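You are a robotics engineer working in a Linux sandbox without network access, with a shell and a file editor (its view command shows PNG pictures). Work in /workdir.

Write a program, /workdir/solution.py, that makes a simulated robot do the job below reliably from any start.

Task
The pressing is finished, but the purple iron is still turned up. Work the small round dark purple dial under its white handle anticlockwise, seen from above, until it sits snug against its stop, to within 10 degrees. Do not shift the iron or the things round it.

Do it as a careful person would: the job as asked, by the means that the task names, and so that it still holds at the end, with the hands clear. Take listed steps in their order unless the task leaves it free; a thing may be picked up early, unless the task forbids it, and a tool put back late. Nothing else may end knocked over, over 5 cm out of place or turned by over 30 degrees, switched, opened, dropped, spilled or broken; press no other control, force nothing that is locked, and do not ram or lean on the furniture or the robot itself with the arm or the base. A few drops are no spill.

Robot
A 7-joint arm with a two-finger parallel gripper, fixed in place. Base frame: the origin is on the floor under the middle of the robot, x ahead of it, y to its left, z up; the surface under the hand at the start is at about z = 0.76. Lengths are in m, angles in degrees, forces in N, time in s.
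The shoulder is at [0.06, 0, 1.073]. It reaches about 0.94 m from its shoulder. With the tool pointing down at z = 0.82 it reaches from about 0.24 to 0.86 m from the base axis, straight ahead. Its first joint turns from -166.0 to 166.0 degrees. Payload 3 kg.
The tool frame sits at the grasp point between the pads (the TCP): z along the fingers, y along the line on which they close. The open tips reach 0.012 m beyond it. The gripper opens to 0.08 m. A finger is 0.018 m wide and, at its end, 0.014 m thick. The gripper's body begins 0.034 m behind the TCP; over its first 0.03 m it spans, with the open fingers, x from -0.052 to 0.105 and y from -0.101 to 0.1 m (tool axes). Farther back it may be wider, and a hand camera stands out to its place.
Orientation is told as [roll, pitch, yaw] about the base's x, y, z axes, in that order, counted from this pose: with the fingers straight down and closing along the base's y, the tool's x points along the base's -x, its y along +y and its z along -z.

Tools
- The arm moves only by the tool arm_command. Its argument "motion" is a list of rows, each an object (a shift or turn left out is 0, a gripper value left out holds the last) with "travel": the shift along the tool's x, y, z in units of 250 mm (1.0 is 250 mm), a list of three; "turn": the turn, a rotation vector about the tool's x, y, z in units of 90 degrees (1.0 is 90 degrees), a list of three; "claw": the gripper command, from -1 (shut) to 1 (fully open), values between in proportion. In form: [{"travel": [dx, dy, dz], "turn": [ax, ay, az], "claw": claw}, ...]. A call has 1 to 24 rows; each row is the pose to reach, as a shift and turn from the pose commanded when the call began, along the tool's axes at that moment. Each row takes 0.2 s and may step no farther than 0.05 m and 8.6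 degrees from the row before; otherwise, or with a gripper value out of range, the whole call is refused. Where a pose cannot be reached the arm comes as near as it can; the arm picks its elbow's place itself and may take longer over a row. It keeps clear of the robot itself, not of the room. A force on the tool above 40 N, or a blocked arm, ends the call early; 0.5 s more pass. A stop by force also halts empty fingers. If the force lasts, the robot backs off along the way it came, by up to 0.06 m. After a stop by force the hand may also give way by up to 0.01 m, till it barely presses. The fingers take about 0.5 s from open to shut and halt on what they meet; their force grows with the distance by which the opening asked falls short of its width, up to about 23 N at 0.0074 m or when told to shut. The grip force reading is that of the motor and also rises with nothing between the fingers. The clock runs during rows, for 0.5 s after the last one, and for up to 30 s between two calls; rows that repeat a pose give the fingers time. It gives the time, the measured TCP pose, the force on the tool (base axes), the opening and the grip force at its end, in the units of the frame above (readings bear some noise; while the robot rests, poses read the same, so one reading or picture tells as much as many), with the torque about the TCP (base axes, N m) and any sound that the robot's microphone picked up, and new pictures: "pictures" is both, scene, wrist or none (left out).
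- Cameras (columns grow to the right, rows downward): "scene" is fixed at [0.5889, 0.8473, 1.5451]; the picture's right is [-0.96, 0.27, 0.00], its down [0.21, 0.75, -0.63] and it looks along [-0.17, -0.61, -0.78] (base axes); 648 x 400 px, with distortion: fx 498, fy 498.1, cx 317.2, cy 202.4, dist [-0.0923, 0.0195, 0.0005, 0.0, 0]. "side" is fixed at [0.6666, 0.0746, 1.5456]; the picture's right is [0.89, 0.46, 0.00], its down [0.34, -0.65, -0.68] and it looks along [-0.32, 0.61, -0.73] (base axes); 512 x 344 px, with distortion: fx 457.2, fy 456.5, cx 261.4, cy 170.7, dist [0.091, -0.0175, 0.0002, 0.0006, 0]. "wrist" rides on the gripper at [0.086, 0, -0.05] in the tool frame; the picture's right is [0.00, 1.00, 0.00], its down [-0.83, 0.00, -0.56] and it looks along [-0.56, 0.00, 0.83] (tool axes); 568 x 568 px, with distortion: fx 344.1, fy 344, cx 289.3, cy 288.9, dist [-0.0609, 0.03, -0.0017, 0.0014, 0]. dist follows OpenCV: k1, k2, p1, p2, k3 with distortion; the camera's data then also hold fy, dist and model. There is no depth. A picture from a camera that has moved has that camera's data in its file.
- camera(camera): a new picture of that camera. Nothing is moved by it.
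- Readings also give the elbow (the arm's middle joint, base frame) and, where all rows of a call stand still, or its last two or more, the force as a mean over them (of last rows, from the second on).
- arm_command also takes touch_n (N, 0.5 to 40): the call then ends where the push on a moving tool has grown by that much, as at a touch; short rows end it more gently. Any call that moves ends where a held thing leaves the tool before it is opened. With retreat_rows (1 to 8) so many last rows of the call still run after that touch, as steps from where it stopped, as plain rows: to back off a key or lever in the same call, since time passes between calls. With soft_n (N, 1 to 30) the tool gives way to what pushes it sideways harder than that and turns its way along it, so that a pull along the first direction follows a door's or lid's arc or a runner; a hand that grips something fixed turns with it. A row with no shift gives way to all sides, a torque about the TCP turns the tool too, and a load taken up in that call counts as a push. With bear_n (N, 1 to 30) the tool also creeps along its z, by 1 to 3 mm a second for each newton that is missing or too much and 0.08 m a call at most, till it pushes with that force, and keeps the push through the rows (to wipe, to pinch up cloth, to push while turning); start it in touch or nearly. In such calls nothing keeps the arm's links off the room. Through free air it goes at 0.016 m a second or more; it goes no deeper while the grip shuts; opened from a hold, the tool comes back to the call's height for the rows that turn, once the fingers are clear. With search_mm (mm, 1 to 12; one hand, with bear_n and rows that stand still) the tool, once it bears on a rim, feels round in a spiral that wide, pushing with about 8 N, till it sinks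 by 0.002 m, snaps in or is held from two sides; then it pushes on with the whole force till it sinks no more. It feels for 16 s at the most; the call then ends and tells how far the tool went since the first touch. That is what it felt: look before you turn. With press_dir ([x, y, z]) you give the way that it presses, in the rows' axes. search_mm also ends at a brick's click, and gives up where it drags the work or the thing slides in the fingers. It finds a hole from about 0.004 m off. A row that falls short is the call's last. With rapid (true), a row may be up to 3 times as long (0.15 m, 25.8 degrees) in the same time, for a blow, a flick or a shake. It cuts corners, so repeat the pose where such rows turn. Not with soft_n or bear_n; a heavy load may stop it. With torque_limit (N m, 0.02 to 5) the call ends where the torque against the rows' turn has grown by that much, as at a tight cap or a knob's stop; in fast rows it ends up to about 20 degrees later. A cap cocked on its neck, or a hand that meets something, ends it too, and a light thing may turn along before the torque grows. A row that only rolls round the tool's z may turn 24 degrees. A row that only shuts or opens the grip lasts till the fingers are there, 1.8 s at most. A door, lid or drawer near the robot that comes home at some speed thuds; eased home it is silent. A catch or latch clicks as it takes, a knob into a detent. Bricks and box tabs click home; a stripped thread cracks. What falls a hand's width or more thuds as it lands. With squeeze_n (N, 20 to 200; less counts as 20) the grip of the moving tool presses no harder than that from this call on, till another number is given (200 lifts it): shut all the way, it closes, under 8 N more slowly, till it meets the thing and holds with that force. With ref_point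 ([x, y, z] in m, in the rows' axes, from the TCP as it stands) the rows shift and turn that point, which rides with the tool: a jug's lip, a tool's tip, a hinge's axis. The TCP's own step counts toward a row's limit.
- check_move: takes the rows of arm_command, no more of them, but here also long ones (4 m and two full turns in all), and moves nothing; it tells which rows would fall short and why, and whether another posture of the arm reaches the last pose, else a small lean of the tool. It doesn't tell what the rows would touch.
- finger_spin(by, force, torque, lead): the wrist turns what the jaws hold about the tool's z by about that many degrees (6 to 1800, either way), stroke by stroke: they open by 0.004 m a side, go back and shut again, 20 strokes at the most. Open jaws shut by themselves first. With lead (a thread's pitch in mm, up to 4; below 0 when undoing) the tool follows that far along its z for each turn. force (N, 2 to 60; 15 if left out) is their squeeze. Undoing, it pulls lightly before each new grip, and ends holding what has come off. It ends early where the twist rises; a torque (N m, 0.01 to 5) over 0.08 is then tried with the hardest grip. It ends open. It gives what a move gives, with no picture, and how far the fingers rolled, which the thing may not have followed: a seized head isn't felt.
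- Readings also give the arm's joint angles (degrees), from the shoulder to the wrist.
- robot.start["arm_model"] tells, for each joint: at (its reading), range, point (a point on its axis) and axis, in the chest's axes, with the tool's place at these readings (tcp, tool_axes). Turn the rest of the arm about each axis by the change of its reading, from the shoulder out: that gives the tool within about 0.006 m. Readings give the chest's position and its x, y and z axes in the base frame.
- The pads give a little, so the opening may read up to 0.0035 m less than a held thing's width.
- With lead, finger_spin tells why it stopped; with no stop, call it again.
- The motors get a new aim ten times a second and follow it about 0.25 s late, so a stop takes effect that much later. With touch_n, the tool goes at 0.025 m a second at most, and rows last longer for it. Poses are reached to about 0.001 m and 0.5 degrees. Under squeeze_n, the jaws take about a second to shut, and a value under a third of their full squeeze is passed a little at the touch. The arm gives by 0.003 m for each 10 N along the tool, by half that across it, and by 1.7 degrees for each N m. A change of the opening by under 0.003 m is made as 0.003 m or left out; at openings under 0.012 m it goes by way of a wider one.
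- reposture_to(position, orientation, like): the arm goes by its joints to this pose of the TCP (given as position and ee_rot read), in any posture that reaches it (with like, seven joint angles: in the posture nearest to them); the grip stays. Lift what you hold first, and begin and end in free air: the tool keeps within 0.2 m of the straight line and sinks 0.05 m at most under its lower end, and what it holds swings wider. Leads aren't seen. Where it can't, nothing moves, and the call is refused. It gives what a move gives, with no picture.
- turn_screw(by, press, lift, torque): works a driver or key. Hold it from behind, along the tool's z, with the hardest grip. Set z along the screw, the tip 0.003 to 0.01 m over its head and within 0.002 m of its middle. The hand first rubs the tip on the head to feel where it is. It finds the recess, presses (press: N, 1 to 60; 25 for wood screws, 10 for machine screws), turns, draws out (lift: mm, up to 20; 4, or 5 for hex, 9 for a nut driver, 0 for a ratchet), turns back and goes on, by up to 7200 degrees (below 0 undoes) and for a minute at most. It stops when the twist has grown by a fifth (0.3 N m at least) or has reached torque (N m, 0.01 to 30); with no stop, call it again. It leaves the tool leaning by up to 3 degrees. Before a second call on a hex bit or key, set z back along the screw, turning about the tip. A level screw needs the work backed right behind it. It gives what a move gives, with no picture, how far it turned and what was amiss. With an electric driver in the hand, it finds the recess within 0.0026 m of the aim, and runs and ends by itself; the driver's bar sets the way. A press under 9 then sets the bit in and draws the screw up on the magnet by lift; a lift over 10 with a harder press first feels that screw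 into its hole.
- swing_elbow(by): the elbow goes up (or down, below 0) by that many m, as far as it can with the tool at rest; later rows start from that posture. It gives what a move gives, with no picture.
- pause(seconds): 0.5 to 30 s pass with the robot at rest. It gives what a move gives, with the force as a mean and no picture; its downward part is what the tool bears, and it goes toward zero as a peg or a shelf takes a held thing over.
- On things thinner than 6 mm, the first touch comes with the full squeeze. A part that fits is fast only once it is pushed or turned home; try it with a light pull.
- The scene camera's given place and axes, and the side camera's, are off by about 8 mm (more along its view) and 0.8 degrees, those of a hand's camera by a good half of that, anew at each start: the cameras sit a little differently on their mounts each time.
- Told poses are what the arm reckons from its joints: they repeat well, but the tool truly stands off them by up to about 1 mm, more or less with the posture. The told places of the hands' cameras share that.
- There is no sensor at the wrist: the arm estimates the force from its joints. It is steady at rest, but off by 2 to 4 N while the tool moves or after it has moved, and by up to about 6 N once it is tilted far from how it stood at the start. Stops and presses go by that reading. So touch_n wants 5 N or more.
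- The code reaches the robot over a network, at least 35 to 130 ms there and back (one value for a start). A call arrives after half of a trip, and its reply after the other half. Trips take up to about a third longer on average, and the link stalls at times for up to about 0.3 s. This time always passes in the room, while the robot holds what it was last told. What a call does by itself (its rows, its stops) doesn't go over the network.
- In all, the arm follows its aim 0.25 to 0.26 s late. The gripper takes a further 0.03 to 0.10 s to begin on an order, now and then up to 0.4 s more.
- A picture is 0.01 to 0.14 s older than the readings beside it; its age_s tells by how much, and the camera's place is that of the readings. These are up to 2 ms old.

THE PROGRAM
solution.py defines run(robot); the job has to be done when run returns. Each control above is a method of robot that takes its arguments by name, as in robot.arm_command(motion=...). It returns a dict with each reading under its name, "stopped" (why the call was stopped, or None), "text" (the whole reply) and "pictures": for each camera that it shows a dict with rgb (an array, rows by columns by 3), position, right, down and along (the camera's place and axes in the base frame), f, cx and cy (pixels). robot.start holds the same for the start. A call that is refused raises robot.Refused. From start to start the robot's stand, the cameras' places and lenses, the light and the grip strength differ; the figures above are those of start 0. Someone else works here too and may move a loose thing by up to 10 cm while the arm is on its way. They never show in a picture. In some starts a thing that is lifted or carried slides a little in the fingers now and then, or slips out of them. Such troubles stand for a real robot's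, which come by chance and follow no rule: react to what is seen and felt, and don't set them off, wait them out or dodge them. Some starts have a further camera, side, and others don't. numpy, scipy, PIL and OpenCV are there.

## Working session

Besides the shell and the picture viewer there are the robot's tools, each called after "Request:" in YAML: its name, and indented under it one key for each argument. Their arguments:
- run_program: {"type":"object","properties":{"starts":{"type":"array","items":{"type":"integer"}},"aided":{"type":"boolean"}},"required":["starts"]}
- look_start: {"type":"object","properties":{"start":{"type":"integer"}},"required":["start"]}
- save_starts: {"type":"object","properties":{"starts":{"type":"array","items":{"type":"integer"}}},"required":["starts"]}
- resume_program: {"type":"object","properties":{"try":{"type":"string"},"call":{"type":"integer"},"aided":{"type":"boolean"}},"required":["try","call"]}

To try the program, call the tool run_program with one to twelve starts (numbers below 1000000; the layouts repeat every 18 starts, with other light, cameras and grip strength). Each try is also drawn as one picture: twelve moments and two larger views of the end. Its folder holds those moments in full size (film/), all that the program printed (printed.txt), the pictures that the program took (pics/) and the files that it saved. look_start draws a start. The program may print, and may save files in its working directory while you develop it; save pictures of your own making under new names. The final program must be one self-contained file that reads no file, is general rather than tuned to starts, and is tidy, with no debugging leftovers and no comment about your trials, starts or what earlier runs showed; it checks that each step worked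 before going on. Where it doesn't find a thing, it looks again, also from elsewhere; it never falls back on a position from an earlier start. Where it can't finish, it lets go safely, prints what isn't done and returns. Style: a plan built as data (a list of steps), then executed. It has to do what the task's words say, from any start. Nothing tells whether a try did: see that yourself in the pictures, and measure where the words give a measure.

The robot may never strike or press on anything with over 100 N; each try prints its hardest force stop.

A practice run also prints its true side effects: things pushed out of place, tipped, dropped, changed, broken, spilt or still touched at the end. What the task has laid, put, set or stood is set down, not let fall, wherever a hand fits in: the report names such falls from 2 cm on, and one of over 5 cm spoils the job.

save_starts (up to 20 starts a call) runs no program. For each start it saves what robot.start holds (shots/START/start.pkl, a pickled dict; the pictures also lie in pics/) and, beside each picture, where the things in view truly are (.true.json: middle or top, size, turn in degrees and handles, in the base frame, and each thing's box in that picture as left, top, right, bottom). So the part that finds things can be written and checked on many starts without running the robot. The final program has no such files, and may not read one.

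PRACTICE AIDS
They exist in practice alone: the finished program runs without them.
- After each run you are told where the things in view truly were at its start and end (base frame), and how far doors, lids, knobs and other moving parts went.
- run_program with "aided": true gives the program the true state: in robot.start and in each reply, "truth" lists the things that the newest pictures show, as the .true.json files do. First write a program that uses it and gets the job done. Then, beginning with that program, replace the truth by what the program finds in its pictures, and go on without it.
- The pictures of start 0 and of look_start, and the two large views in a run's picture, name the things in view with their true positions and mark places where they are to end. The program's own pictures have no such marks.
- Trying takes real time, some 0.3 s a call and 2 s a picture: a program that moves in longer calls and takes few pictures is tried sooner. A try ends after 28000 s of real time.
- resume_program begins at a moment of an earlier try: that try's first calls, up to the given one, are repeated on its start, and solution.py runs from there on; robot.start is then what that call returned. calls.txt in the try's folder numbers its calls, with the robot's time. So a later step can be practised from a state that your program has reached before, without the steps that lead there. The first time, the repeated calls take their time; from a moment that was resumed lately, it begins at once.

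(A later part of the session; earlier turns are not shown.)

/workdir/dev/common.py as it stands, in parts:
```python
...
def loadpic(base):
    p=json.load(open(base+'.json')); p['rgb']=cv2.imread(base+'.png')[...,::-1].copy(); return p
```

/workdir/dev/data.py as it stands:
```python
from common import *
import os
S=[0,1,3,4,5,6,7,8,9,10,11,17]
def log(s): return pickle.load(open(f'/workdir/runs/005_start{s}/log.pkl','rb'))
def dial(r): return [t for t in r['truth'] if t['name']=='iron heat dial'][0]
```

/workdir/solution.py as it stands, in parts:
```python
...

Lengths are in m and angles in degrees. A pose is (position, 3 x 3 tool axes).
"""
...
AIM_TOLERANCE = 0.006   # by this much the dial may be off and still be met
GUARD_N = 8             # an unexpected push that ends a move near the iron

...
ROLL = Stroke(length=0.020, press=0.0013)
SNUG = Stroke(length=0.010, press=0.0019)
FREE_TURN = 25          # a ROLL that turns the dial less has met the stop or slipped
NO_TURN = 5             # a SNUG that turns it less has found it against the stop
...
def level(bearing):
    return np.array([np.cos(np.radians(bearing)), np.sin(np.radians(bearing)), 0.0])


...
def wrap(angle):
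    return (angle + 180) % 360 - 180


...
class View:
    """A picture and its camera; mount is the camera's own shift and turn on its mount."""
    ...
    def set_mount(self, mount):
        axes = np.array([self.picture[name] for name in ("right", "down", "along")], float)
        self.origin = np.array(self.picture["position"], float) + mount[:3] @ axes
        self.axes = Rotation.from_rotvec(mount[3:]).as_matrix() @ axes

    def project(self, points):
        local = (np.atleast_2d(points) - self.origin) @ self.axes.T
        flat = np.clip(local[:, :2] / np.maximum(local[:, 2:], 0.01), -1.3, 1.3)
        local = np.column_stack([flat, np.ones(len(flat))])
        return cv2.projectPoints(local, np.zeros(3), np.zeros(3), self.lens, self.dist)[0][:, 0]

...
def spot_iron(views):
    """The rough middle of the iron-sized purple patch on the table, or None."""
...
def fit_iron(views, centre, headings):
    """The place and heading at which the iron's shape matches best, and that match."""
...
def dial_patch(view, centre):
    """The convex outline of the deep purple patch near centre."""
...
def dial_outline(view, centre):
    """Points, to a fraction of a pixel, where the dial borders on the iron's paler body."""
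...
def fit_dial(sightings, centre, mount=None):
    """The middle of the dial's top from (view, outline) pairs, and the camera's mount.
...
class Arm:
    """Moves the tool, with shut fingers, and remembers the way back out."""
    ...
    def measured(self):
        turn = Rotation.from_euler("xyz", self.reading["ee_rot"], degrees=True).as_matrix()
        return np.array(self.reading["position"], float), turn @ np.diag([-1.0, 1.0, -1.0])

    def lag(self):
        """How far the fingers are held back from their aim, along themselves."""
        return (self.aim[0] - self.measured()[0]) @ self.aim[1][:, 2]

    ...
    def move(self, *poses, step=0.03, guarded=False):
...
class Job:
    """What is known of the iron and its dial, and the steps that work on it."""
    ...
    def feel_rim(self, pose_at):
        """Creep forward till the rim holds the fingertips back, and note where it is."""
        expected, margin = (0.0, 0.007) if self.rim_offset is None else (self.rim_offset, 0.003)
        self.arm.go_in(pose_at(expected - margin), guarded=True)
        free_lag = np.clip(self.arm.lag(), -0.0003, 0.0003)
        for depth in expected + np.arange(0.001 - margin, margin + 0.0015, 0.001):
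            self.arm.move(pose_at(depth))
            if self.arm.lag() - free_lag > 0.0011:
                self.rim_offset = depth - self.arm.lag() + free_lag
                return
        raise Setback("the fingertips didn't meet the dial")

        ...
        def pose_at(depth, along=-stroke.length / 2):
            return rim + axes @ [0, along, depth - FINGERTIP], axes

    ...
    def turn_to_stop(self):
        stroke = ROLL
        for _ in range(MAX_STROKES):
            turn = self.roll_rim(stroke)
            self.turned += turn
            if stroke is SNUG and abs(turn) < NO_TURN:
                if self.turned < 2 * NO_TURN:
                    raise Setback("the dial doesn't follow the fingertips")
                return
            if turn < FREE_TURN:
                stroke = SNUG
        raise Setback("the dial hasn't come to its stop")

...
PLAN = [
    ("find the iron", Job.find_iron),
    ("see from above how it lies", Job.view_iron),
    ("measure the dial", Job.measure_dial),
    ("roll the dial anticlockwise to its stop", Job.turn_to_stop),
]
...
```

Request:
run_program:
  starts: [148,141,134,124,110,102]
  aided: true

```text
start 148: the program ran to its end; ended at 149 s after 89 calls; force stops 0; side effects: none; picture: runs/011_start148/film.png
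truly, at the start (base frame, m): iron heat dial middle [0.665, 0.53, 0.844], turned to 120.0 degrees (shut 0.0, open 270.0); spray bottle trigger middle [0.348, 0.453, 0.935], turned to -0.0 degrees (shut 0.0, open 20.0); spray bottle middle [0.385, 0.453, 0.87], turned 0.0 degrees; hand vacuum power button middle [0.694, 0.368, 0.912], slid to -0.0 (shut 0.0, open 0.002); ink pad lid middle [0.323, 0.368, 0.762], turned to 180.0 degrees (shut 0.0, open 180.0)
truly, at the end (base frame, m): iron heat dial middle [0.666, 0.531, 0.844], turned to 0.0 degrees (shut 0.0, open 270.0); hand vacuum power button middle [0.694, 0.368, 0.912], slid to -0.0 (shut 0.0, open 0.002); spray bottle trigger middle [0.348, 0.453, 0.935], turned to -0.0 degrees (shut 0.0, open 20.0); hand vacuum middle [0.614, 0.368, 0.836], turned 0.0 degrees; spray bottle middle [0.385, 0.453, 0.87], turned 0.0 degrees; iron middle [0.651, 0.531, 0.841], turned 0.0 degrees; silicone iron rest middle [0.65, 0.531, 0.762], turned -90.0 degrees; brown gift box lid middle [0.375, 0.57, 0.79], turned -90.0 degrees; brown gift box middle [0.375, 0.57, 0.777], turned -90.0 degrees; ink pad lid middle [0.323, 0.368, 0.762], turned to 180.0 degrees (shut 0.0, open 180.0)
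truly, parts that move: iron heat dial turns from 0 (shut) to 270 (open) degrees: 120 at the start, 0 to 120 on the way, 0 at the end; spray bottle trigger turns from 0 (shut) to 20 (open) degrees: -0 at the start, -0 to -0 on the way, -0 at the end; hand vacuum power button slides from 0 (shut) to 2 (open) mm: -0 at the start, -0 to -0 on the way, -0 at the end; ink pad lid turns from 0 (shut) to 180 (open) degrees: 180 at the start, 180 to 180 on the way, 180 at the end; desk lamp switch slides from 0 (shut) to 2 (open) mm: -0 at the start, -0 to -0 on the way, -0 at the end
case 0
Could not measure the dial: the iron isn't where it was.
The dial is against its stop, 114 degrees anticlockwise.

start 141: the program ran to its end; ended at 109 s after 70 calls; force stops 0; side effects: none; picture: runs/011_start141/film.png
truly, at the start (base frame, m): iron heat dial middle [0.615, 0.48, 0.844], turned to 120.0 degrees (shut 0.0, open 270.0); spray bottle trigger middle [0.298, 0.403, 0.935], turned to -0.0 degrees (shut 0.0, open 20.0); spray bottle middle [0.335, 0.403, 0.87], turned 0.0 degrees; rubber stamp middle [0.205, 0.41, 0.799], turned -10.0 degrees; brown gift box lid middle [0.325, 0.52, 0.79], turned -90.0 degrees; ink pad lid middle [0.273, 0.318, 0.762], turned to 180.0 degrees (shut 0.0, open 180.0); ink pad middle [0.199, 0.318, 0.766], turned -90.0 degrees; brown gift box middle [0.325, 0.52, 0.777], turned -90.0 degrees; order card middle [0.195, 0.525, 0.76], turned -93.0 degrees
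truly, at the end (base frame, m): iron heat dial middle [0.616, 0.481, 0.844], turned to 0.0 degrees (shut 0.0, open 270.0); hand vacuum power button middle [0.644, 0.318, 0.912], slid to -0.0 (shut 0.0, open 0.002); spray bottle trigger middle [0.298, 0.403, 0.935], turned to -0.0 degrees (shut 0.0, open 20.0); hand vacuum middle [0.564, 0.318, 0.836], turned 0.0 degrees; spray bottle middle [0.335, 0.403, 0.87], turned 0.0 degrees; iron middle [0.601, 0.481, 0.841], turned 0.0 degrees; silicone iron rest middle [0.601, 0.481, 0.762], turned -90.0 degrees; brown gift box lid middle [0.325, 0.52, 0.79], turned -90.0 degrees; brown gift box middle [0.325, 0.52, 0.777], turned -90.0 degrees; ink pad lid middle [0.273, 0.318, 0.762], turned to 180.0 degrees (shut 0.0, open 180.0)
truly, parts that move: iron heat dial turns from 0 (shut) to 270 (open) degrees: 120 at the start, 0 to 120 on the way, 0 at the end; spray bottle trigger turns from 0 (shut) to 20 (open) degrees: -0 at the start, -0 to -0 on the way, -0 at the end; ink pad lid turns from 0 (shut) to 180 (open) degrees: 180 at the start, 180 to 180 on the way, 180 at the end; hand vacuum power button slides from 0 (shut) to 2 (open) mm: -0 at the start, -0 to -0 on the way, -0 at the end; desk lamp switch slides from 0 (shut) to 2 (open) mm: -0 at the start, -0 to -0 on the way, -0 at the end
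case 1
Could not fault: injected.
Could not fault: injected.
The dial is against its stop, 115 degrees anticlockwise.

start 134: the program ran to its end; ended at 101 s after 73 calls; force stops 0; side effects: none; picture: runs/011_start134/film.png
truly, at the start (base frame, m): iron heat dial middle [0.615, 0.48, 0.844], turned to 120.0 degrees (shut 0.0, open 270.0); hand vacuum power button middle [0.644, 0.318, 0.912], slid to -0.0 (shut 0.0, open 0.002); spray bottle trigger middle [0.298, 0.403, 0.935], turned to -0.0 degrees (shut 0.0, open 20.0); hand vacuum middle [0.564, 0.318, 0.836], turned 0.0 degrees; spray bottle middle [0.335, 0.403, 0.87], turned 0.0 degrees; ink pad lid middle [0.273, 0.318, 0.762], turned to 180.0 degrees (shut 0.0, open 180.0); iron middle [0.6, 0.48, 0.841], turned 0.0 degrees
truly, at the end (base frame, m): iron heat dial middle [0.616, 0.481, 0.844], turned to 0.0 degrees (shut 0.0, open 270.0); hand vacuum power button middle [0.644, 0.318, 0.912], slid to -0.0 (shut 0.0, open 0.002); spray bottle trigger middle [0.298, 0.403, 0.935], turned to -0.0 degrees (shut 0.0, open 20.0); hand vacuum middle [0.564, 0.318, 0.836], turned 0.0 degrees; spray bottle middle [0.335, 0.403, 0.87], turned 0.0 degrees; iron middle [0.601, 0.481, 0.841], turned 0.0 degrees; silicone iron rest middle [0.601, 0.481, 0.762], turned -90.0 degrees; brown gift box lid middle [0.325, 0.52, 0.79], turned -90.0 degrees; brown gift box middle [0.325, 0.52, 0.777], turned -90.0 degrees; ink pad lid middle [0.273, 0.318, 0.762], turned to 180.0 degrees (shut 0.0, open 180.0)
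truly, parts that move: iron heat dial turns from 0 (shut) to 270 (open) degrees: 120 at the start, 0 to 120.3 on the way, 0 at the end; hand vacuum power button slides from 0 (shut) to 2 (open) mm: -0 at the start, -0 to -0 on the way, -0 at the end; spray bottle trigger turns from 0 (shut) to 20 (open) degrees: -0 at the start, -0 to -0 on the way, -0 at the end; ink pad lid turns from 0 (shut) to 180 (open) degrees: 180 at the start, 180 to 180 on the way, 180 at the end; desk lamp switch slides from 0 (shut) to 2 (open) mm: -0 at the start, -0 to -0 on the way, -0 at the end
case 2
Could not fault: injected.
Could not fault: injected.
Could not fault: injected.
The dial is against its stop, 110 degrees anticlockwise.

start 124: the program ran to its end; ended at 99 s after 62 calls; force stops 0; side effects: none; picture: runs/011_start124/film.png
truly, at the start (base frame, m): iron heat dial middle [0.615, 0.48, 0.844], turned to 120.0 degrees (shut 0.0, open 270.0); spray bottle trigger middle [0.298, 0.403, 0.935], turned to -0.0 degrees (shut 0.0, open 20.0); spray bottle middle [0.335, 0.403, 0.87], turned 0.0 degrees; rubber stamp middle [0.205, 0.41, 0.799], turned -10.0 degrees; ink pad middle [0.199, 0.318, 0.766], turned -90.0 degrees; ink pad lid middle [0.273, 0.318, 0.762], turned to 180.0 degrees (shut 0.0, open 180.0); order card middle [0.195, 0.525, 0.76], turned -93.0 degrees; brown gift box lid middle [0.325, 0.52, 0.79], turned -90.0 degrees; brown gift box middle [0.325, 0.52, 0.777], turned -90.0 degrees
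truly, at the end (base frame, m): iron heat dial middle [0.616, 0.481, 0.844], turned to 0.0 degrees (shut 0.0, open 270.0); hand vacuum power button middle [0.644, 0.318, 0.912], slid to -0.0 (shut 0.0, open 0.002); spray bottle trigger middle [0.298, 0.403, 0.935], turned to -0.0 degrees (shut 0.0, open 20.0); hand vacuum middle [0.564, 0.318, 0.836], turned 0.0 degrees; spray bottle middle [0.335, 0.403, 0.87], turned 0.0 degrees; iron middle [0.601, 0.481, 0.841], turned 0.0 degrees; silicone iron rest middle [0.601, 0.481, 0.762], turned -90.0 degrees; brown gift box lid middle [0.325, 0.52, 0.79], turned -90.0 degrees; brown gift box middle [0.325, 0.52, 0.777], turned -90.0 degrees; ink pad lid middle [0.273, 0.318, 0.762], turned to 180.0 degrees (shut 0.0, open 180.0)
truly, parts that move: iron heat dial turns from 0 (shut) to 270 (open) degrees: 120 at the start, 0 to 120.7 on the way, 0 at the end; spray bottle trigger turns from 0 (shut) to 20 (open) degrees: -0 at the start, -0 to -0 on the way, -0 at the end; ink pad lid turns from 0 (shut) to 180 (open) degrees: 180 at the start, 180 to 180 on the way, 180 at the end; hand vacuum power button slides from 0 (shut) to 2 (open) mm: -0 at the start, -0 to -0 on the way, -0 at the end; desk lamp switch slides from 0 (shut) to 2 (open) mm: -0 at the start, -0 to -0 on the way, -0 at the end
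case 3
The dial is against its stop, 117 degrees anticlockwise.

start 110: the program ran to its end; ended at 131 s after 78 calls; force stops 0; side effects: none; picture: runs/011_start110/film.png
truly, at the start (base frame, m): iron heat dial middle [0.615, 0.48, 0.844], turned to 120.0 degrees (shut 0.0, open 270.0); spray bottle trigger middle [0.298, 0.403, 0.935], turned to -0.0 degrees (shut 0.0, open 20.0); spray bottle middle [0.335, 0.403, 0.87], turned 0.0 degrees; hand vacuum power button middle [0.644, 0.318, 0.912], slid to -0.0 (shut 0.0, open 0.002); ink pad lid middle [0.273, 0.318, 0.762], turned to 180.0 degrees (shut 0.0, open 180.0); hand vacuum middle [0.564, 0.318, 0.836], turned 0.0 degrees
truly, at the end (base frame, m): iron heat dial middle [0.616, 0.481, 0.844], turned to 0.0 degrees (shut 0.0, open 270.0); hand vacuum power button middle [0.644, 0.318, 0.912], slid to -0.0 (shut 0.0, open 0.002); spray bottle trigger middle [0.298, 0.403, 0.935], turned to -0.0 degrees (shut 0.0, open 20.0); hand vacuum middle [0.564, 0.318, 0.836], turned 0.0 degrees; spray bottle middle [0.335, 0.403, 0.87], turned 0.0 degrees; iron middle [0.601, 0.481, 0.841], turned 0.0 degrees; silicone iron rest middle [0.601, 0.481, 0.762], turned -90.0 degrees; brown gift box lid middle [0.325, 0.52, 0.79], turned -90.0 degrees; brown gift box middle [0.325, 0.52, 0.777], turned -90.0 degrees; ink pad lid middle [0.273, 0.318, 0.762], turned to 180.0 degrees (shut 0.0, open 180.0)
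truly, parts that move: iron heat dial turns from 0 (shut) to 270 (open) degrees: 120 at the start, -0 to 120.8 on the way, 0 at the end; spray bottle trigger turns from 0 (shut) to 20 (open) degrees: -0 at the start, -0 to -0 on the way, -0 at the end; hand vacuum power button slides from 0 (shut) to 2 (open) mm: -0 at the start, -0 to -0 on the way, -0 at the end; ink pad lid turns from 0 (shut) to 180 (open) degrees: 180 at the start, 180 to 180 on the way, 180 at the end; desk lamp switch slides from 0 (shut) to 2 (open) mm: -0 at the start, -0 to -0 on the way, -0 at the end
case 4
Could not roll the dial anticlockwise to its stop: the iron has moved.
The dial is against its stop, 114 degrees anticlockwise.

start 102: the program ran to its end; ended at 135 s after 79 calls; force stops 0; side effects: none; picture: runs/011_start102/film.png
truly, at the start (base frame, m): iron heat dial middle [0.615, 0.48, 0.844], turned to 120.0 degrees (shut 0.0, open 270.0); spray bottle trigger middle [0.298, 0.403, 0.935], turned to -0.0 degrees (shut 0.0, open 20.0); hand vacuum power button middle [0.644, 0.318, 0.912], slid to -0.0 (shut 0.0, open 0.002)
truly, at the end (base frame, m): iron heat dial middle [0.616, 0.482, 0.844], turned to 0.0 degrees (shut 0.0, open 270.0); hand vacuum power button middle [0.644, 0.318, 0.912], slid to -0.0 (shut 0.0, open 0.002); spray bottle trigger middle [0.298, 0.403, 0.935], turned to -0.0 degrees (shut 0.0, open 20.0); hand vacuum middle [0.564, 0.318, 0.836], turned 0.0 degrees; spray bottle middle [0.335, 0.403, 0.87], turned 0.0 degrees; iron middle [0.602, 0.481, 0.841], turned 0.0 degrees; silicone iron rest middle [0.601, 0.481, 0.762], turned -90.0 degrees; brown gift box lid middle [0.325, 0.52, 0.79], turned -90.0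 degrees; brown gift box middle [0.325, 0.52, 0.777], turned -90.0 degrees; ink pad lid middle [0.273, 0.318, 0.762], turned to 180.0 degrees (shut 0.0, open 180.0)
truly, parts that move: iron heat dial turns from 0 (shut) to 270 (open) degrees: 120 at the start, -0 to 120.9 on the way, 0 at the end; spray bottle trigger turns from 0 (shut) to 20 (open) degrees: -0 at the start, -0 to -0 on the way, -0 at the end; hand vacuum power button slides from 0 (shut) to 2 (open) mm: -0 at the start, -0 to -0 on the way, -0 at the end; ink pad lid turns from 0 (shut) to 180 (open) degrees: 180 at the start, 180 to 180 on the way, 180 at the end; desk lamp switch slides from 0 (shut) to 2 (open) mm: -0 at the start, -0 to -0 on the way, -0 at the end
case 5
Could not roll the dial anticlockwise to its stop: the iron has moved.
The dial is against its stop, 116 degrees anticlockwise.
```

```bash
cd /workdir && cp dev/sol_v3.py solution.py && awk '{printf "%s:%s%s ", $1,$2,($4=="camera"?"C":"")}' runs/011_start148/calls.txt; echo; cd dev && cat > margins.py <<'E'
import sys,glob; sys.path.insert(0,'/workdir')
from data import *
import solution as so
from scipy.ndimage import gaussian_filter1d, map_coordinates
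def ridge(view,centre):
    b=np.arange(0,360,.5);sp=np.array([so.level(x) for x in b]);g=cv2.GaussianBlur(view.rgb[...,1],(0,0),.8);R=[]
    for sh in (0.58,0.66,0.74,0.82):
        r=map_coordinates(g,view.project(centre+.0005*so.UP+sh*so.DIAL_RADIUS*sp).T[::-1],order=1);R.append(r-np.maximum(np.roll(r,36),np.roll(r,-36)))
    r=gaussian_filter1d(np.mean(R,0),4,mode='wrap');p=r.argmax();return b[p],r[p],r[np.abs(so.wrap(b-b[p]))>25].max()
for run in sys.argv[1:]:
    P=[loadpic(f[:-4]) for f in sorted(glob.glob(run+'/pics/*wrist.png'))[1:]]
    kind=lambda p:('S' if p['position'][2]>1.14 else 'K') if p['along'][2]<-.8 and abs(p['right'][0])<.9 else ('F' if p['along'][2]>-.96 else 'G')
    ks=''.join(kind(p) for p in P); i=ks.rindex('SKF'); V=[so.View(p) for p in P[i:]]
    c,h,m=so.fit_iron([V[0]],so.spot_iron([V[0]]),range(0,360,45))
    sg=[(v,so.dial_outline(v,c)) for v in V[1:3]]; c2,mt=so.fit_dial(sg,c)
    good=[];dr=[];pt=[];pk=[];rat=[]
    for v,k in zip(V[1:],ks[i+1:]):
        v.set_mount(mt); o=so.dial_outline(v,c2); good.append(len(o)/len(so.dial_patch(v,c2)))
        c4,_=so.fit_dial([(v,o)],c2,mt); dr.append(np.linalg.norm(c4-c2)*1000)
        if k=='F': b,p,e=ridge(v,c4); pt.append(b);pk.append(p);rat.append(e/p)
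    print(run.split('/')[-1],ks,'m%.2f h%.1f'%(m,h),'good>=%.2f drift<=%.1f peak>=%.0f else<=%.2f'%(min(good),max(dr),min(pk),max(rat)),[float(x) for x in pt[1:]])
E
python margins.py ../runs/006* ../runs/011*
```

```text
1:2.5 2:2.6C 3:4.5 4:7.8 5:7.9C 6:10.0 7:10.1C 8:10.3C 9:10.5C 10:11.3 11:11.4C 12:13.5 13:16.7 14:16.8C 15:18.2 16:20.6 17:24.2 18:27.8 19:27.9C 20:28.2C 21:32.9 22:33.0C 23:38.1 24:38.9 25:39.7 26:40.5 27:41.4 28:42.2 29:43.0 30:43.8 31:44.6 32:45.5 33:47.7 34:50.1 35:50.2C 36:54.9 37:55.0C 38:60.3 39:61.1 40:63.3 41:65.6 42:65.7C 43:70.3 44:70.5C 45:75.7 46:76.5 47:77.3 48:78.2 49:79.0 50:79.8 51:80.6 52:81.4 53:83.2 54:85.5 55:85.7C 56:90.4 57:90.5C 58:95.9 59:96.7 60:97.6 61:98.4 62:99.2 63:100.0 64:101.9 65:104.5 66:104.6C 67:109.2 68:109.3C 69:114.7 70:115.5 71:116.3 72:117.2 73:118.0 74:119.8 75:122.4 76:122.5C 77:127.2 78:127.3C 79:132.6 80:133.4 81:134.3 82:135.2 83:136.0 84:136.8 85:138.6 86:141.0 87:141.1C 88:146.7 89:148.7 
006_start0 SKFFGFGFGFGF m0.83 h0.5 good>=0.51 drift<=2.2 peak>=51 else<=0.02 [65.0, 116.0, 174.5, 174.5, 174.5]
011_start102 SKFFGSSKFFGFGFGFGF m0.85 h1.0 good>=0.57 drift<=2.3 peak>=48 else<=0.04 [60.5, 113.0, 176.0, 176.0, 176.0]
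011_start110 SKFFGSSKFFGFGFGFGF m0.84 h0.6 good>=0.57 drift<=1.7 peak>=51 else<=0.04 [61.5, 113.0, 175.0, 175.5, 175.0]
011_start124 FSKFFGFGFGFGF m0.84 h1.0 good>=0.49 drift<=1.7 peak>=41 else<=0.03 [60.5, 114.0, 177.0, 176.5, 177.5]
011_start134 SSSSSSSKFFGFGFGFGF m0.83 h1.1 good>=0.56 drift<=2.1 peak>=53 else<=0.03 [63.0, 112.0, 165.0, 173.5, 173.5]
011_start141 SSSSSKFFGFGFGFGF m0.83 h0.8 good>=0.60 drift<=2.4 peak>=51 else<=0.09 [61.0, 112.5, 166.0, 176.0, 176.0]
011_start148 SKSSKFFGFGFGFGFGFGF m0.84 h0.6 good>=0.57 drift<=1.8 peak>=53 else<=0.03 [62.0, 112.5, 113.0, 138.5, 165.5, 174.5, 175.5]
```

View /workdir/runs/011_start148/film.png

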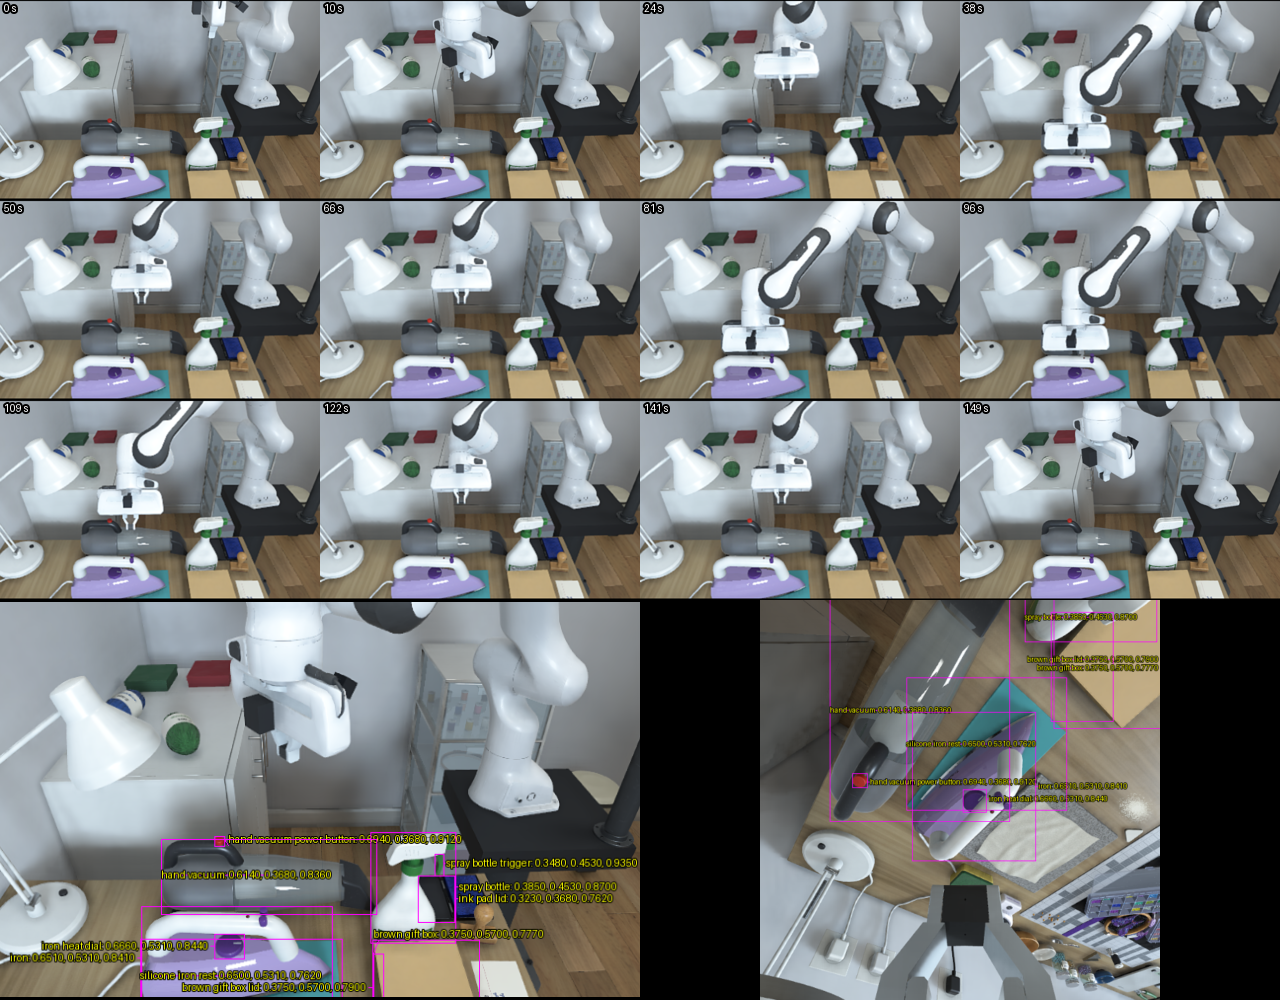

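```bash
cd /workdir && python - <<'E'
t=open('dev/sol_v3.py').read()
patch='''

LOG=[]
_mv=Arm.move
def mv(self,*poses,**kw):
    _mv(self,*poses,**kw)
    r=self.reading
    LOG.append(dict(aim=self.aim,meas=self.measured(),F=r['contact_force'],q=r.get('joint_angles',r.get('joint angles')),kw=kw,t=r['time']))
Arm.move=mv
_fr=Job.feel_rim
def fr(self,pose_at):
    n=len(LOG); _fr(self,pose_at)
    with open('feel.txt','a') as f:
        f.write('rim %.1f: '%(self.rim_offset*1000)+' '.join('%.1f/%.0f'%(1000*(l['aim'][0]-l['meas'][0])@l['aim'][1][:,2],-np.array(l['F'])@l['aim'][1][:,2]) for l in LOG[n:])+'\\n')
Job.feel_rim=fr
_run=run
def run(robot):
    import pickle
    n=[0]
    def fault(job):
        n[0]+=1
        if n[0]==1: job.centre=job.centre+[-.06,0.03,0]
    PLAN.insert(2,('fault',fault))
    _run(robot); pickle.dump(LOG,open('log.pkl','wb'))
'''
open('solution.py','w').write(t+patch)
E
```

```text
(no output)
```

Request:
run_program:
  starts: [148,1,4]
  aided: true

```text
start 148: the program ran to its end; ended at 114 s after 69 calls; force stops 0; side effects: none; picture: runs/012_start148/film.png
truly, at the start (base frame, m): iron heat dial middle [0.665, 0.53, 0.844], turned to 120.0 degrees (shut 0.0, open 270.0); spray bottle trigger middle [0.348, 0.453, 0.935], turned to -0.0 degrees (shut 0.0, open 20.0); spray bottle middle [0.385, 0.453, 0.87], turned 0.0 degrees; hand vacuum power button middle [0.694, 0.368, 0.912], slid to -0.0 (shut 0.0, open 0.002); ink pad lid middle [0.323, 0.368, 0.762], turned to 180.0 degrees (shut 0.0, open 180.0)
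truly, at the end (base frame, m): iron heat dial middle [0.667, 0.531, 0.844], turned to 0.0 degrees (shut 0.0, open 270.0); hand vacuum power button middle [0.694, 0.368, 0.912], slid to -0.0 (shut 0.0, open 0.002); spray bottle trigger middle [0.348, 0.453, 0.935], turned to -0.0 degrees (shut 0.0, open 20.0); hand vacuum middle [0.614, 0.368, 0.836], turned 0.0 degrees; spray bottle middle [0.385, 0.453, 0.87], turned 0.0 degrees; iron middle [0.652, 0.531, 0.841], turned 0.0 degrees; silicone iron rest middle [0.651, 0.531, 0.762], turned -90.0 degrees; brown gift box lid middle [0.375, 0.57, 0.79], turned -90.0 degrees; brown gift box middle [0.375, 0.57, 0.777], turned -90.0 degrees; ink pad lid middle [0.323, 0.368, 0.762], turned to 180.0 degrees (shut 0.0, open 180.0)
truly, parts that move: iron heat dial turns from 0 (shut) to 270 (open) degrees: 120 at the start, 0 to 120.1 on the way, 0 at the end; spray bottle trigger turns from 0 (shut) to 20 (open) degrees: -0 at the start, -0 to -0 on the way, -0 at the end; hand vacuum power button slides from 0 (shut) to 2 (open) mm: -0 at the start, -0 to -0 on the way, -0 at the end; ink pad lid turns from 0 (shut) to 180 (open) degrees: 180 at the start, 180 to 180 on the way, 180 at the end; desk lamp switch slides from 0 (shut) to 2 (open) mm: -0 at the start, -0 to -0 on the way, -0 at the end
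Could not measure the dial: the iron isn't where it was.
The dial is against its stop, 112 degrees anticlockwise.

start 1: the program ran to its end; ended at 111 s after 67 calls; force stops 0; side effects: none; picture: runs/012_start1/film.png
truly, at the start (base frame, m): iron heat dial middle [0.665, 0.53, 0.844], turned to 120.0 degrees (shut 0.0, open 270.0); spray bottle trigger middle [0.348, 0.453, 0.935], turned to -0.0 degrees (shut 0.0, open 20.0); spray bottle middle [0.385, 0.453, 0.87], turned 0.0 degrees; rubber stamp middle [0.255, 0.46, 0.799], turned -10.0 degrees; brown gift box lid middle [0.375, 0.57, 0.79], turned -90.0 degrees; ink pad middle [0.249, 0.368, 0.766], turned -90.0 degrees; ink pad lid middle [0.323, 0.368, 0.762], turned to 180.0 degrees (shut 0.0, open 180.0); order card middle [0.245, 0.575, 0.76], turned -93.0 degrees; brown gift box middle [0.375, 0.57, 0.777], turned -90.0 degrees
truly, at the end (base frame, m): iron heat dial middle [0.666, 0.531, 0.844], turned to 0.0 degrees (shut 0.0, open 270.0); hand vacuum power button middle [0.694, 0.368, 0.912], slid to -0.0 (shut 0.0, open 0.002); spray bottle trigger middle [0.348, 0.453, 0.935], turned to -0.0 degrees (shut 0.0, open 20.0); hand vacuum middle [0.614, 0.368, 0.836], turned 0.0 degrees; spray bottle middle [0.385, 0.453, 0.87], turned 0.0 degrees; iron middle [0.651, 0.531, 0.841], turned 0.0 degrees; silicone iron rest middle [0.651, 0.531, 0.762], turned -90.0 degrees; brown gift box lid middle [0.375, 0.57, 0.79], turned -90.0 degrees; brown gift box middle [0.375, 0.57, 0.777], turned -90.0 degrees; ink pad lid middle [0.323, 0.368, 0.762], turned to 180.0 degrees (shut 0.0, open 180.0)
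truly, parts that move: iron heat dial turns from 0 (shut) to 270 (open) degrees: 120 at the start, -0 to 120.5 on the way, 0 at the end; spray bottle trigger turns from 0 (shut) to 20 (open) degrees: -0 at the start, -0 to -0 on the way, -0 at the end; ink pad lid turns from 0 (shut) to 180 (open) degrees: 180 at the start, 180 to 180 on the way, 180 at the end; hand vacuum power button slides from 0 (shut) to 2 (open) mm: -0 at the start, -0 to -0 on the way, -0 at the end; desk lamp switch slides from 0 (shut) to 2 (open) mm: -0 at the start, -0 to -0 on the way, -0 at the end
Could not measure the dial: the iron isn't where it was.
The dial is against its stop, 112 degrees anticlockwise.

start 4: the program ran to its end; ended at 113 s after 69 calls; force stops 0; side effects: none; picture: runs/012_start4/film.png
truly, at the start (base frame, m): iron heat dial middle [0.665, 0.53, 0.844], turned to 120.0 degrees (shut 0.0, open 270.0); spray bottle trigger middle [0.348, 0.453, 0.935], turned to -0.0 degrees (shut 0.0, open 20.0); spray bottle middle [0.385, 0.453, 0.87], turned 0.0 degrees; rubber stamp middle [0.255, 0.46, 0.799], turned -10.0 degrees; ink pad middle [0.249, 0.368, 0.766], turned -90.0 degrees; ink pad lid middle [0.323, 0.368, 0.762], turned to 180.0 degrees (shut 0.0, open 180.0); brown gift box lid middle [0.375, 0.57, 0.79], turned -90.0 degrees
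truly, at the end (base frame, m): iron heat dial middle [0.666, 0.531, 0.844], turned to 0.0 degrees (shut 0.0, open 270.0); hand vacuum power button middle [0.694, 0.368, 0.912], slid to -0.0 (shut 0.0, open 0.002); spray bottle trigger middle [0.348, 0.453, 0.935], turned to -0.0 degrees (shut 0.0, open 20.0); hand vacuum middle [0.614, 0.368, 0.836], turned 0.0 degrees; spray bottle middle [0.385, 0.453, 0.87], turned 0.0 degrees; iron middle [0.651, 0.531, 0.841], turned 0.0 degrees; silicone iron rest middle [0.651, 0.531, 0.762], turned -90.0 degrees; brown gift box lid middle [0.375, 0.57, 0.79], turned -90.0 degrees; brown gift box middle [0.375, 0.57, 0.777], turned -90.0 degrees; ink pad lid middle [0.323, 0.368, 0.762], turned to 180.0 degrees (shut 0.0, open 180.0)
truly, parts that move: iron heat dial turns from 0 (shut) to 270 (open) degrees: 120 at the start, 0 to 120 on the way, 0 at the end; spray bottle trigger turns from 0 (shut) to 20 (open) degrees: -0 at the start, -0 to -0 on the way, -0 at the end; ink pad lid turns from 0 (shut) to 180 (open) degrees: 180 at the start, 180 to 180 on the way, 180 at the end; hand vacuum power button slides from 0 (shut) to 2 (open) mm: -0 at the start, -0 to -0 on the way, -0 at the end; desk lamp switch slides from 0 (shut) to 2 (open) mm: -0 at the start, -0 to -0 on the way, -0 at the end
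Could not measure the dial: the iron isn't where it was.
The dial is against its stop, 112 degrees anticlockwise.
```

```bash
cd /workdir && cp dev/sol_v3.py solution.py; tail -n 20 runs/012*/feel.txt
```

```text
==> runs/012_start1/feel.txt <==
rim -0.7: -0.2/2 0.1/1 0.1/1 -0.4/2 -0.5/2 0.1/1 0.2/1 0.8/4 1.5/5
rim -0.4: -0.4/1 -0.8/1 -0.1/1 -0.0/2 0.5/4 1.4/5
rim -0.6: -0.5/3 -0.2/3 -0.3/3 0.2/3 0.9/6
rim -0.7: -0.9/1 0.1/1 0.1/1 -0.1/1 0.8/4

==> runs/012_start148/feel.txt <==
rim -0.3: -0.1/-1 -0.5/-1 0.7/-1 0.4/-0 -0.1/0 0.2/0 -0.4/-1 0.4/-0 1.2/0
rim 0.2: 0.1/-1 0.1/-1 0.4/-2 0.5/-1 1.0/1 1.6/3
rim 0.3: 0.2/1 -0.4/0 -0.7/-0 0.5/-0 0.9/4 2.1/3
rim 0.7: 0.3/0 -0.2/-0 0.1/-0 0.4/-0 1.0/3 1.9/4

==> runs/012_start4/feel.txt <==
rim 0.8: -0.0/-0 0.0/-1 -0.0/-0 -0.5/-0 0.1/0 0.3/0 -0.2/1 -0.2/1 0.3/3 1.2/4
rim 1.0: -0.0/2 0.3/1 -0.2/2 0.5/3 0.8/5 1.8/5
rim 0.7: -0.2/1 0.1/2 0.2/2 0.5/2 1.1/4
rim 0.9: -0.3/1 -0.1/1 0.0/1 -0.1/2 0.6/3 1.6/5
```

```bash
cd /workdir && python - <<'E'
t=open('solution.py').read()
def rep(a,b):
    global t
    assert t.count(a)==1,(a,t.count(a)); t=t.replace(a,b)
rep('''        free_lag = np.clip(self.arm.lag(), -0.0003, 0.0003)
        for depth in expected + np.arange(0.001 - margin, margin + 0.0015, 0.001):
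            self.arm.move(pose_at(depth))
            if self.arm.lag() - free_lag > 0.0011:
                self.rim_offset = depth - self.arm.lag() + free_lag
                return
''','''        for depth in expected + np.arange(0.001 - margin, margin + 2 * TOUCH_LAG, 0.001):
            self.arm.move(pose_at(depth))
            if self.arm.lag() > TOUCH_LAG:
                self.rim_offset = depth - self.arm.lag()
                return
''')
rep('''            if turn < FREE_TURN:
                stroke = SNUG
''','''            stroke = ROLL if turn > FREE_TURN else SNUG
''')
rep("FREE_TURN = 25          # a ROLL that","FREE_TURN = 20          # a stroke that")
rep("GUARD_N = 8 ","TOUCH_LAG = 0.0014      # fingertips held back by this much rest on something\nGUARD_N = 8 ")
open('solution.py','w').write(t); open('dev/sol_v4.py','w').write(t)
E
sed -n 1,70p solution.py; awk 'length>100{print FILENAME": "FNR" "length}' solution.py; python -m pyflakes solution.py 2>&1 | head
```

```text
"""Turn the purple iron's heat dial anticlockwise until it sits against its stop.

The handle leaves no room to grip and twist the dial, so the hand works it as a
thumb would: the shut fingertips reach in under the handle from the side, rest
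lightly on the rim and roll it along. The white pointer is read between strokes;
the dial is at its stop when even a firmer stroke no longer moves it.

Lengths are in m and angles in degrees. A pose is (position, 3 x 3 tool axes).
"""
from collections import namedtuple

import cv2
import numpy as np
from scipy.ndimage import gaussian_filter1d, map_coordinates
from scipy.optimize import least_squares, minimize
from scipy.spatial.transform import Rotation

UP = np.array([0.0, 0.0, 1.0])
TABLE_Z = 0.76

# The iron's shape, from the middle of the dial's top; x runs from nose to heel.
DIAL_RADIUS, DIAL_HEIGHT, DIAL_OVER_TABLE = 0.019, 0.010, 0.089
BODY_HALF = np.array([
    [-0.153, 0.000, -0.074], [-0.050, 0.034, -0.074], [0.030, 0.049, -0.074],
    [0.129, 0.054, -0.074], [-0.143, 0.000, -0.052], [0.050, 0.047, -0.045],
    [0.130, 0.051, -0.045], [-0.097, 0.000, -0.010], [-0.026, 0.022, -0.010],
    [0.046, 0.036, -0.010], [0.119, 0.036, -0.010]])
BODY = np.vstack([BODY_HALF, BODY_HALF * [1, -1, 1]])
HANDLE = np.array([
    [-0.087, 0, -0.018], [-0.074, 0, 0.024], [-0.052, 0, 0.041],
    [0.090, 0, 0.048], [0.112, 0, 0.028], [0.104, 0, -0.004]])
HANDLE_RADIUS = 0.016

PURPLE = 0.17           # the least tint of the iron's body
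FINGERTIP = 0.0115      # from the TCP to the ends of the shut fingers
REACH_TILT = 50         # below level: under the handle, over the iron's neighbours
SURVEY_HEIGHT = 0.36    # of the TCP over the table, for looking from above
SWEEP, SWEEP_RADIUS = (0, 30, 0, -30, -60, -30, 0), 0.42    # the hand's search round the base
LEAST_MATCH = 0.6       # of the iron's shape with the purple in a picture
AIM_TOLERANCE = 0.006   # by this much the dial may be off and still be met
TOUCH_LAG = 0.0014      # fingertips held back by this much rest on something
GUARD_N = 8             # an unexpected push that ends a move near the iron

# Hand poses seen from the side where the hand reaches in: the TCP from the dial's
# top (right, ahead, up), then the fingers' bearing, their tilt and the hand's roll.
STATIONS = {
    "over flank": ((-0.06, -0.070, 0.190), (-30, 90, 180)),
    "flank": ((-0.06, -0.070, 0.125), (-30, 90, 180)),
    "swing": ((-0.09, -0.080, 0.210), (-90, 90, 180)),
    "over front": ((-0.07, -0.150, 0.180), (0, 35, 0)),
    "front": ((-0.05, -0.175, 0.115), (0, 35, 0)),
    "gate": ((-0.02, -0.088, 0.078), (0, REACH_TILT, 0)),
}
# Each new attempt shifts these poses, so as to look from elsewhere.
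SIDESTEPS = [(0, 0, 0), (-0.03, -0.012, 0.012), (-0.015, -0.025, 0.03), (-0.04, 0, 0)]

Stroke = namedtuple("Stroke", "length press")
ROLL = Stroke(length=0.020, press=0.0013)
SNUG = Stroke(length=0.010, press=0.0019)
FREE_TURN = 20          # a stroke that turns the dial less has met the stop or slipped
NO_TURN = 5             # a SNUG that turns it less has found it against the stop
MAX_STROKES = 12


class Setback(Exception):
    """A step didn't work out; the hand backs away and looks afresh."""


# ------------------------------------------------------------------- geometry

solution.py: 209 102
python3.13: No module named pyflakes
```

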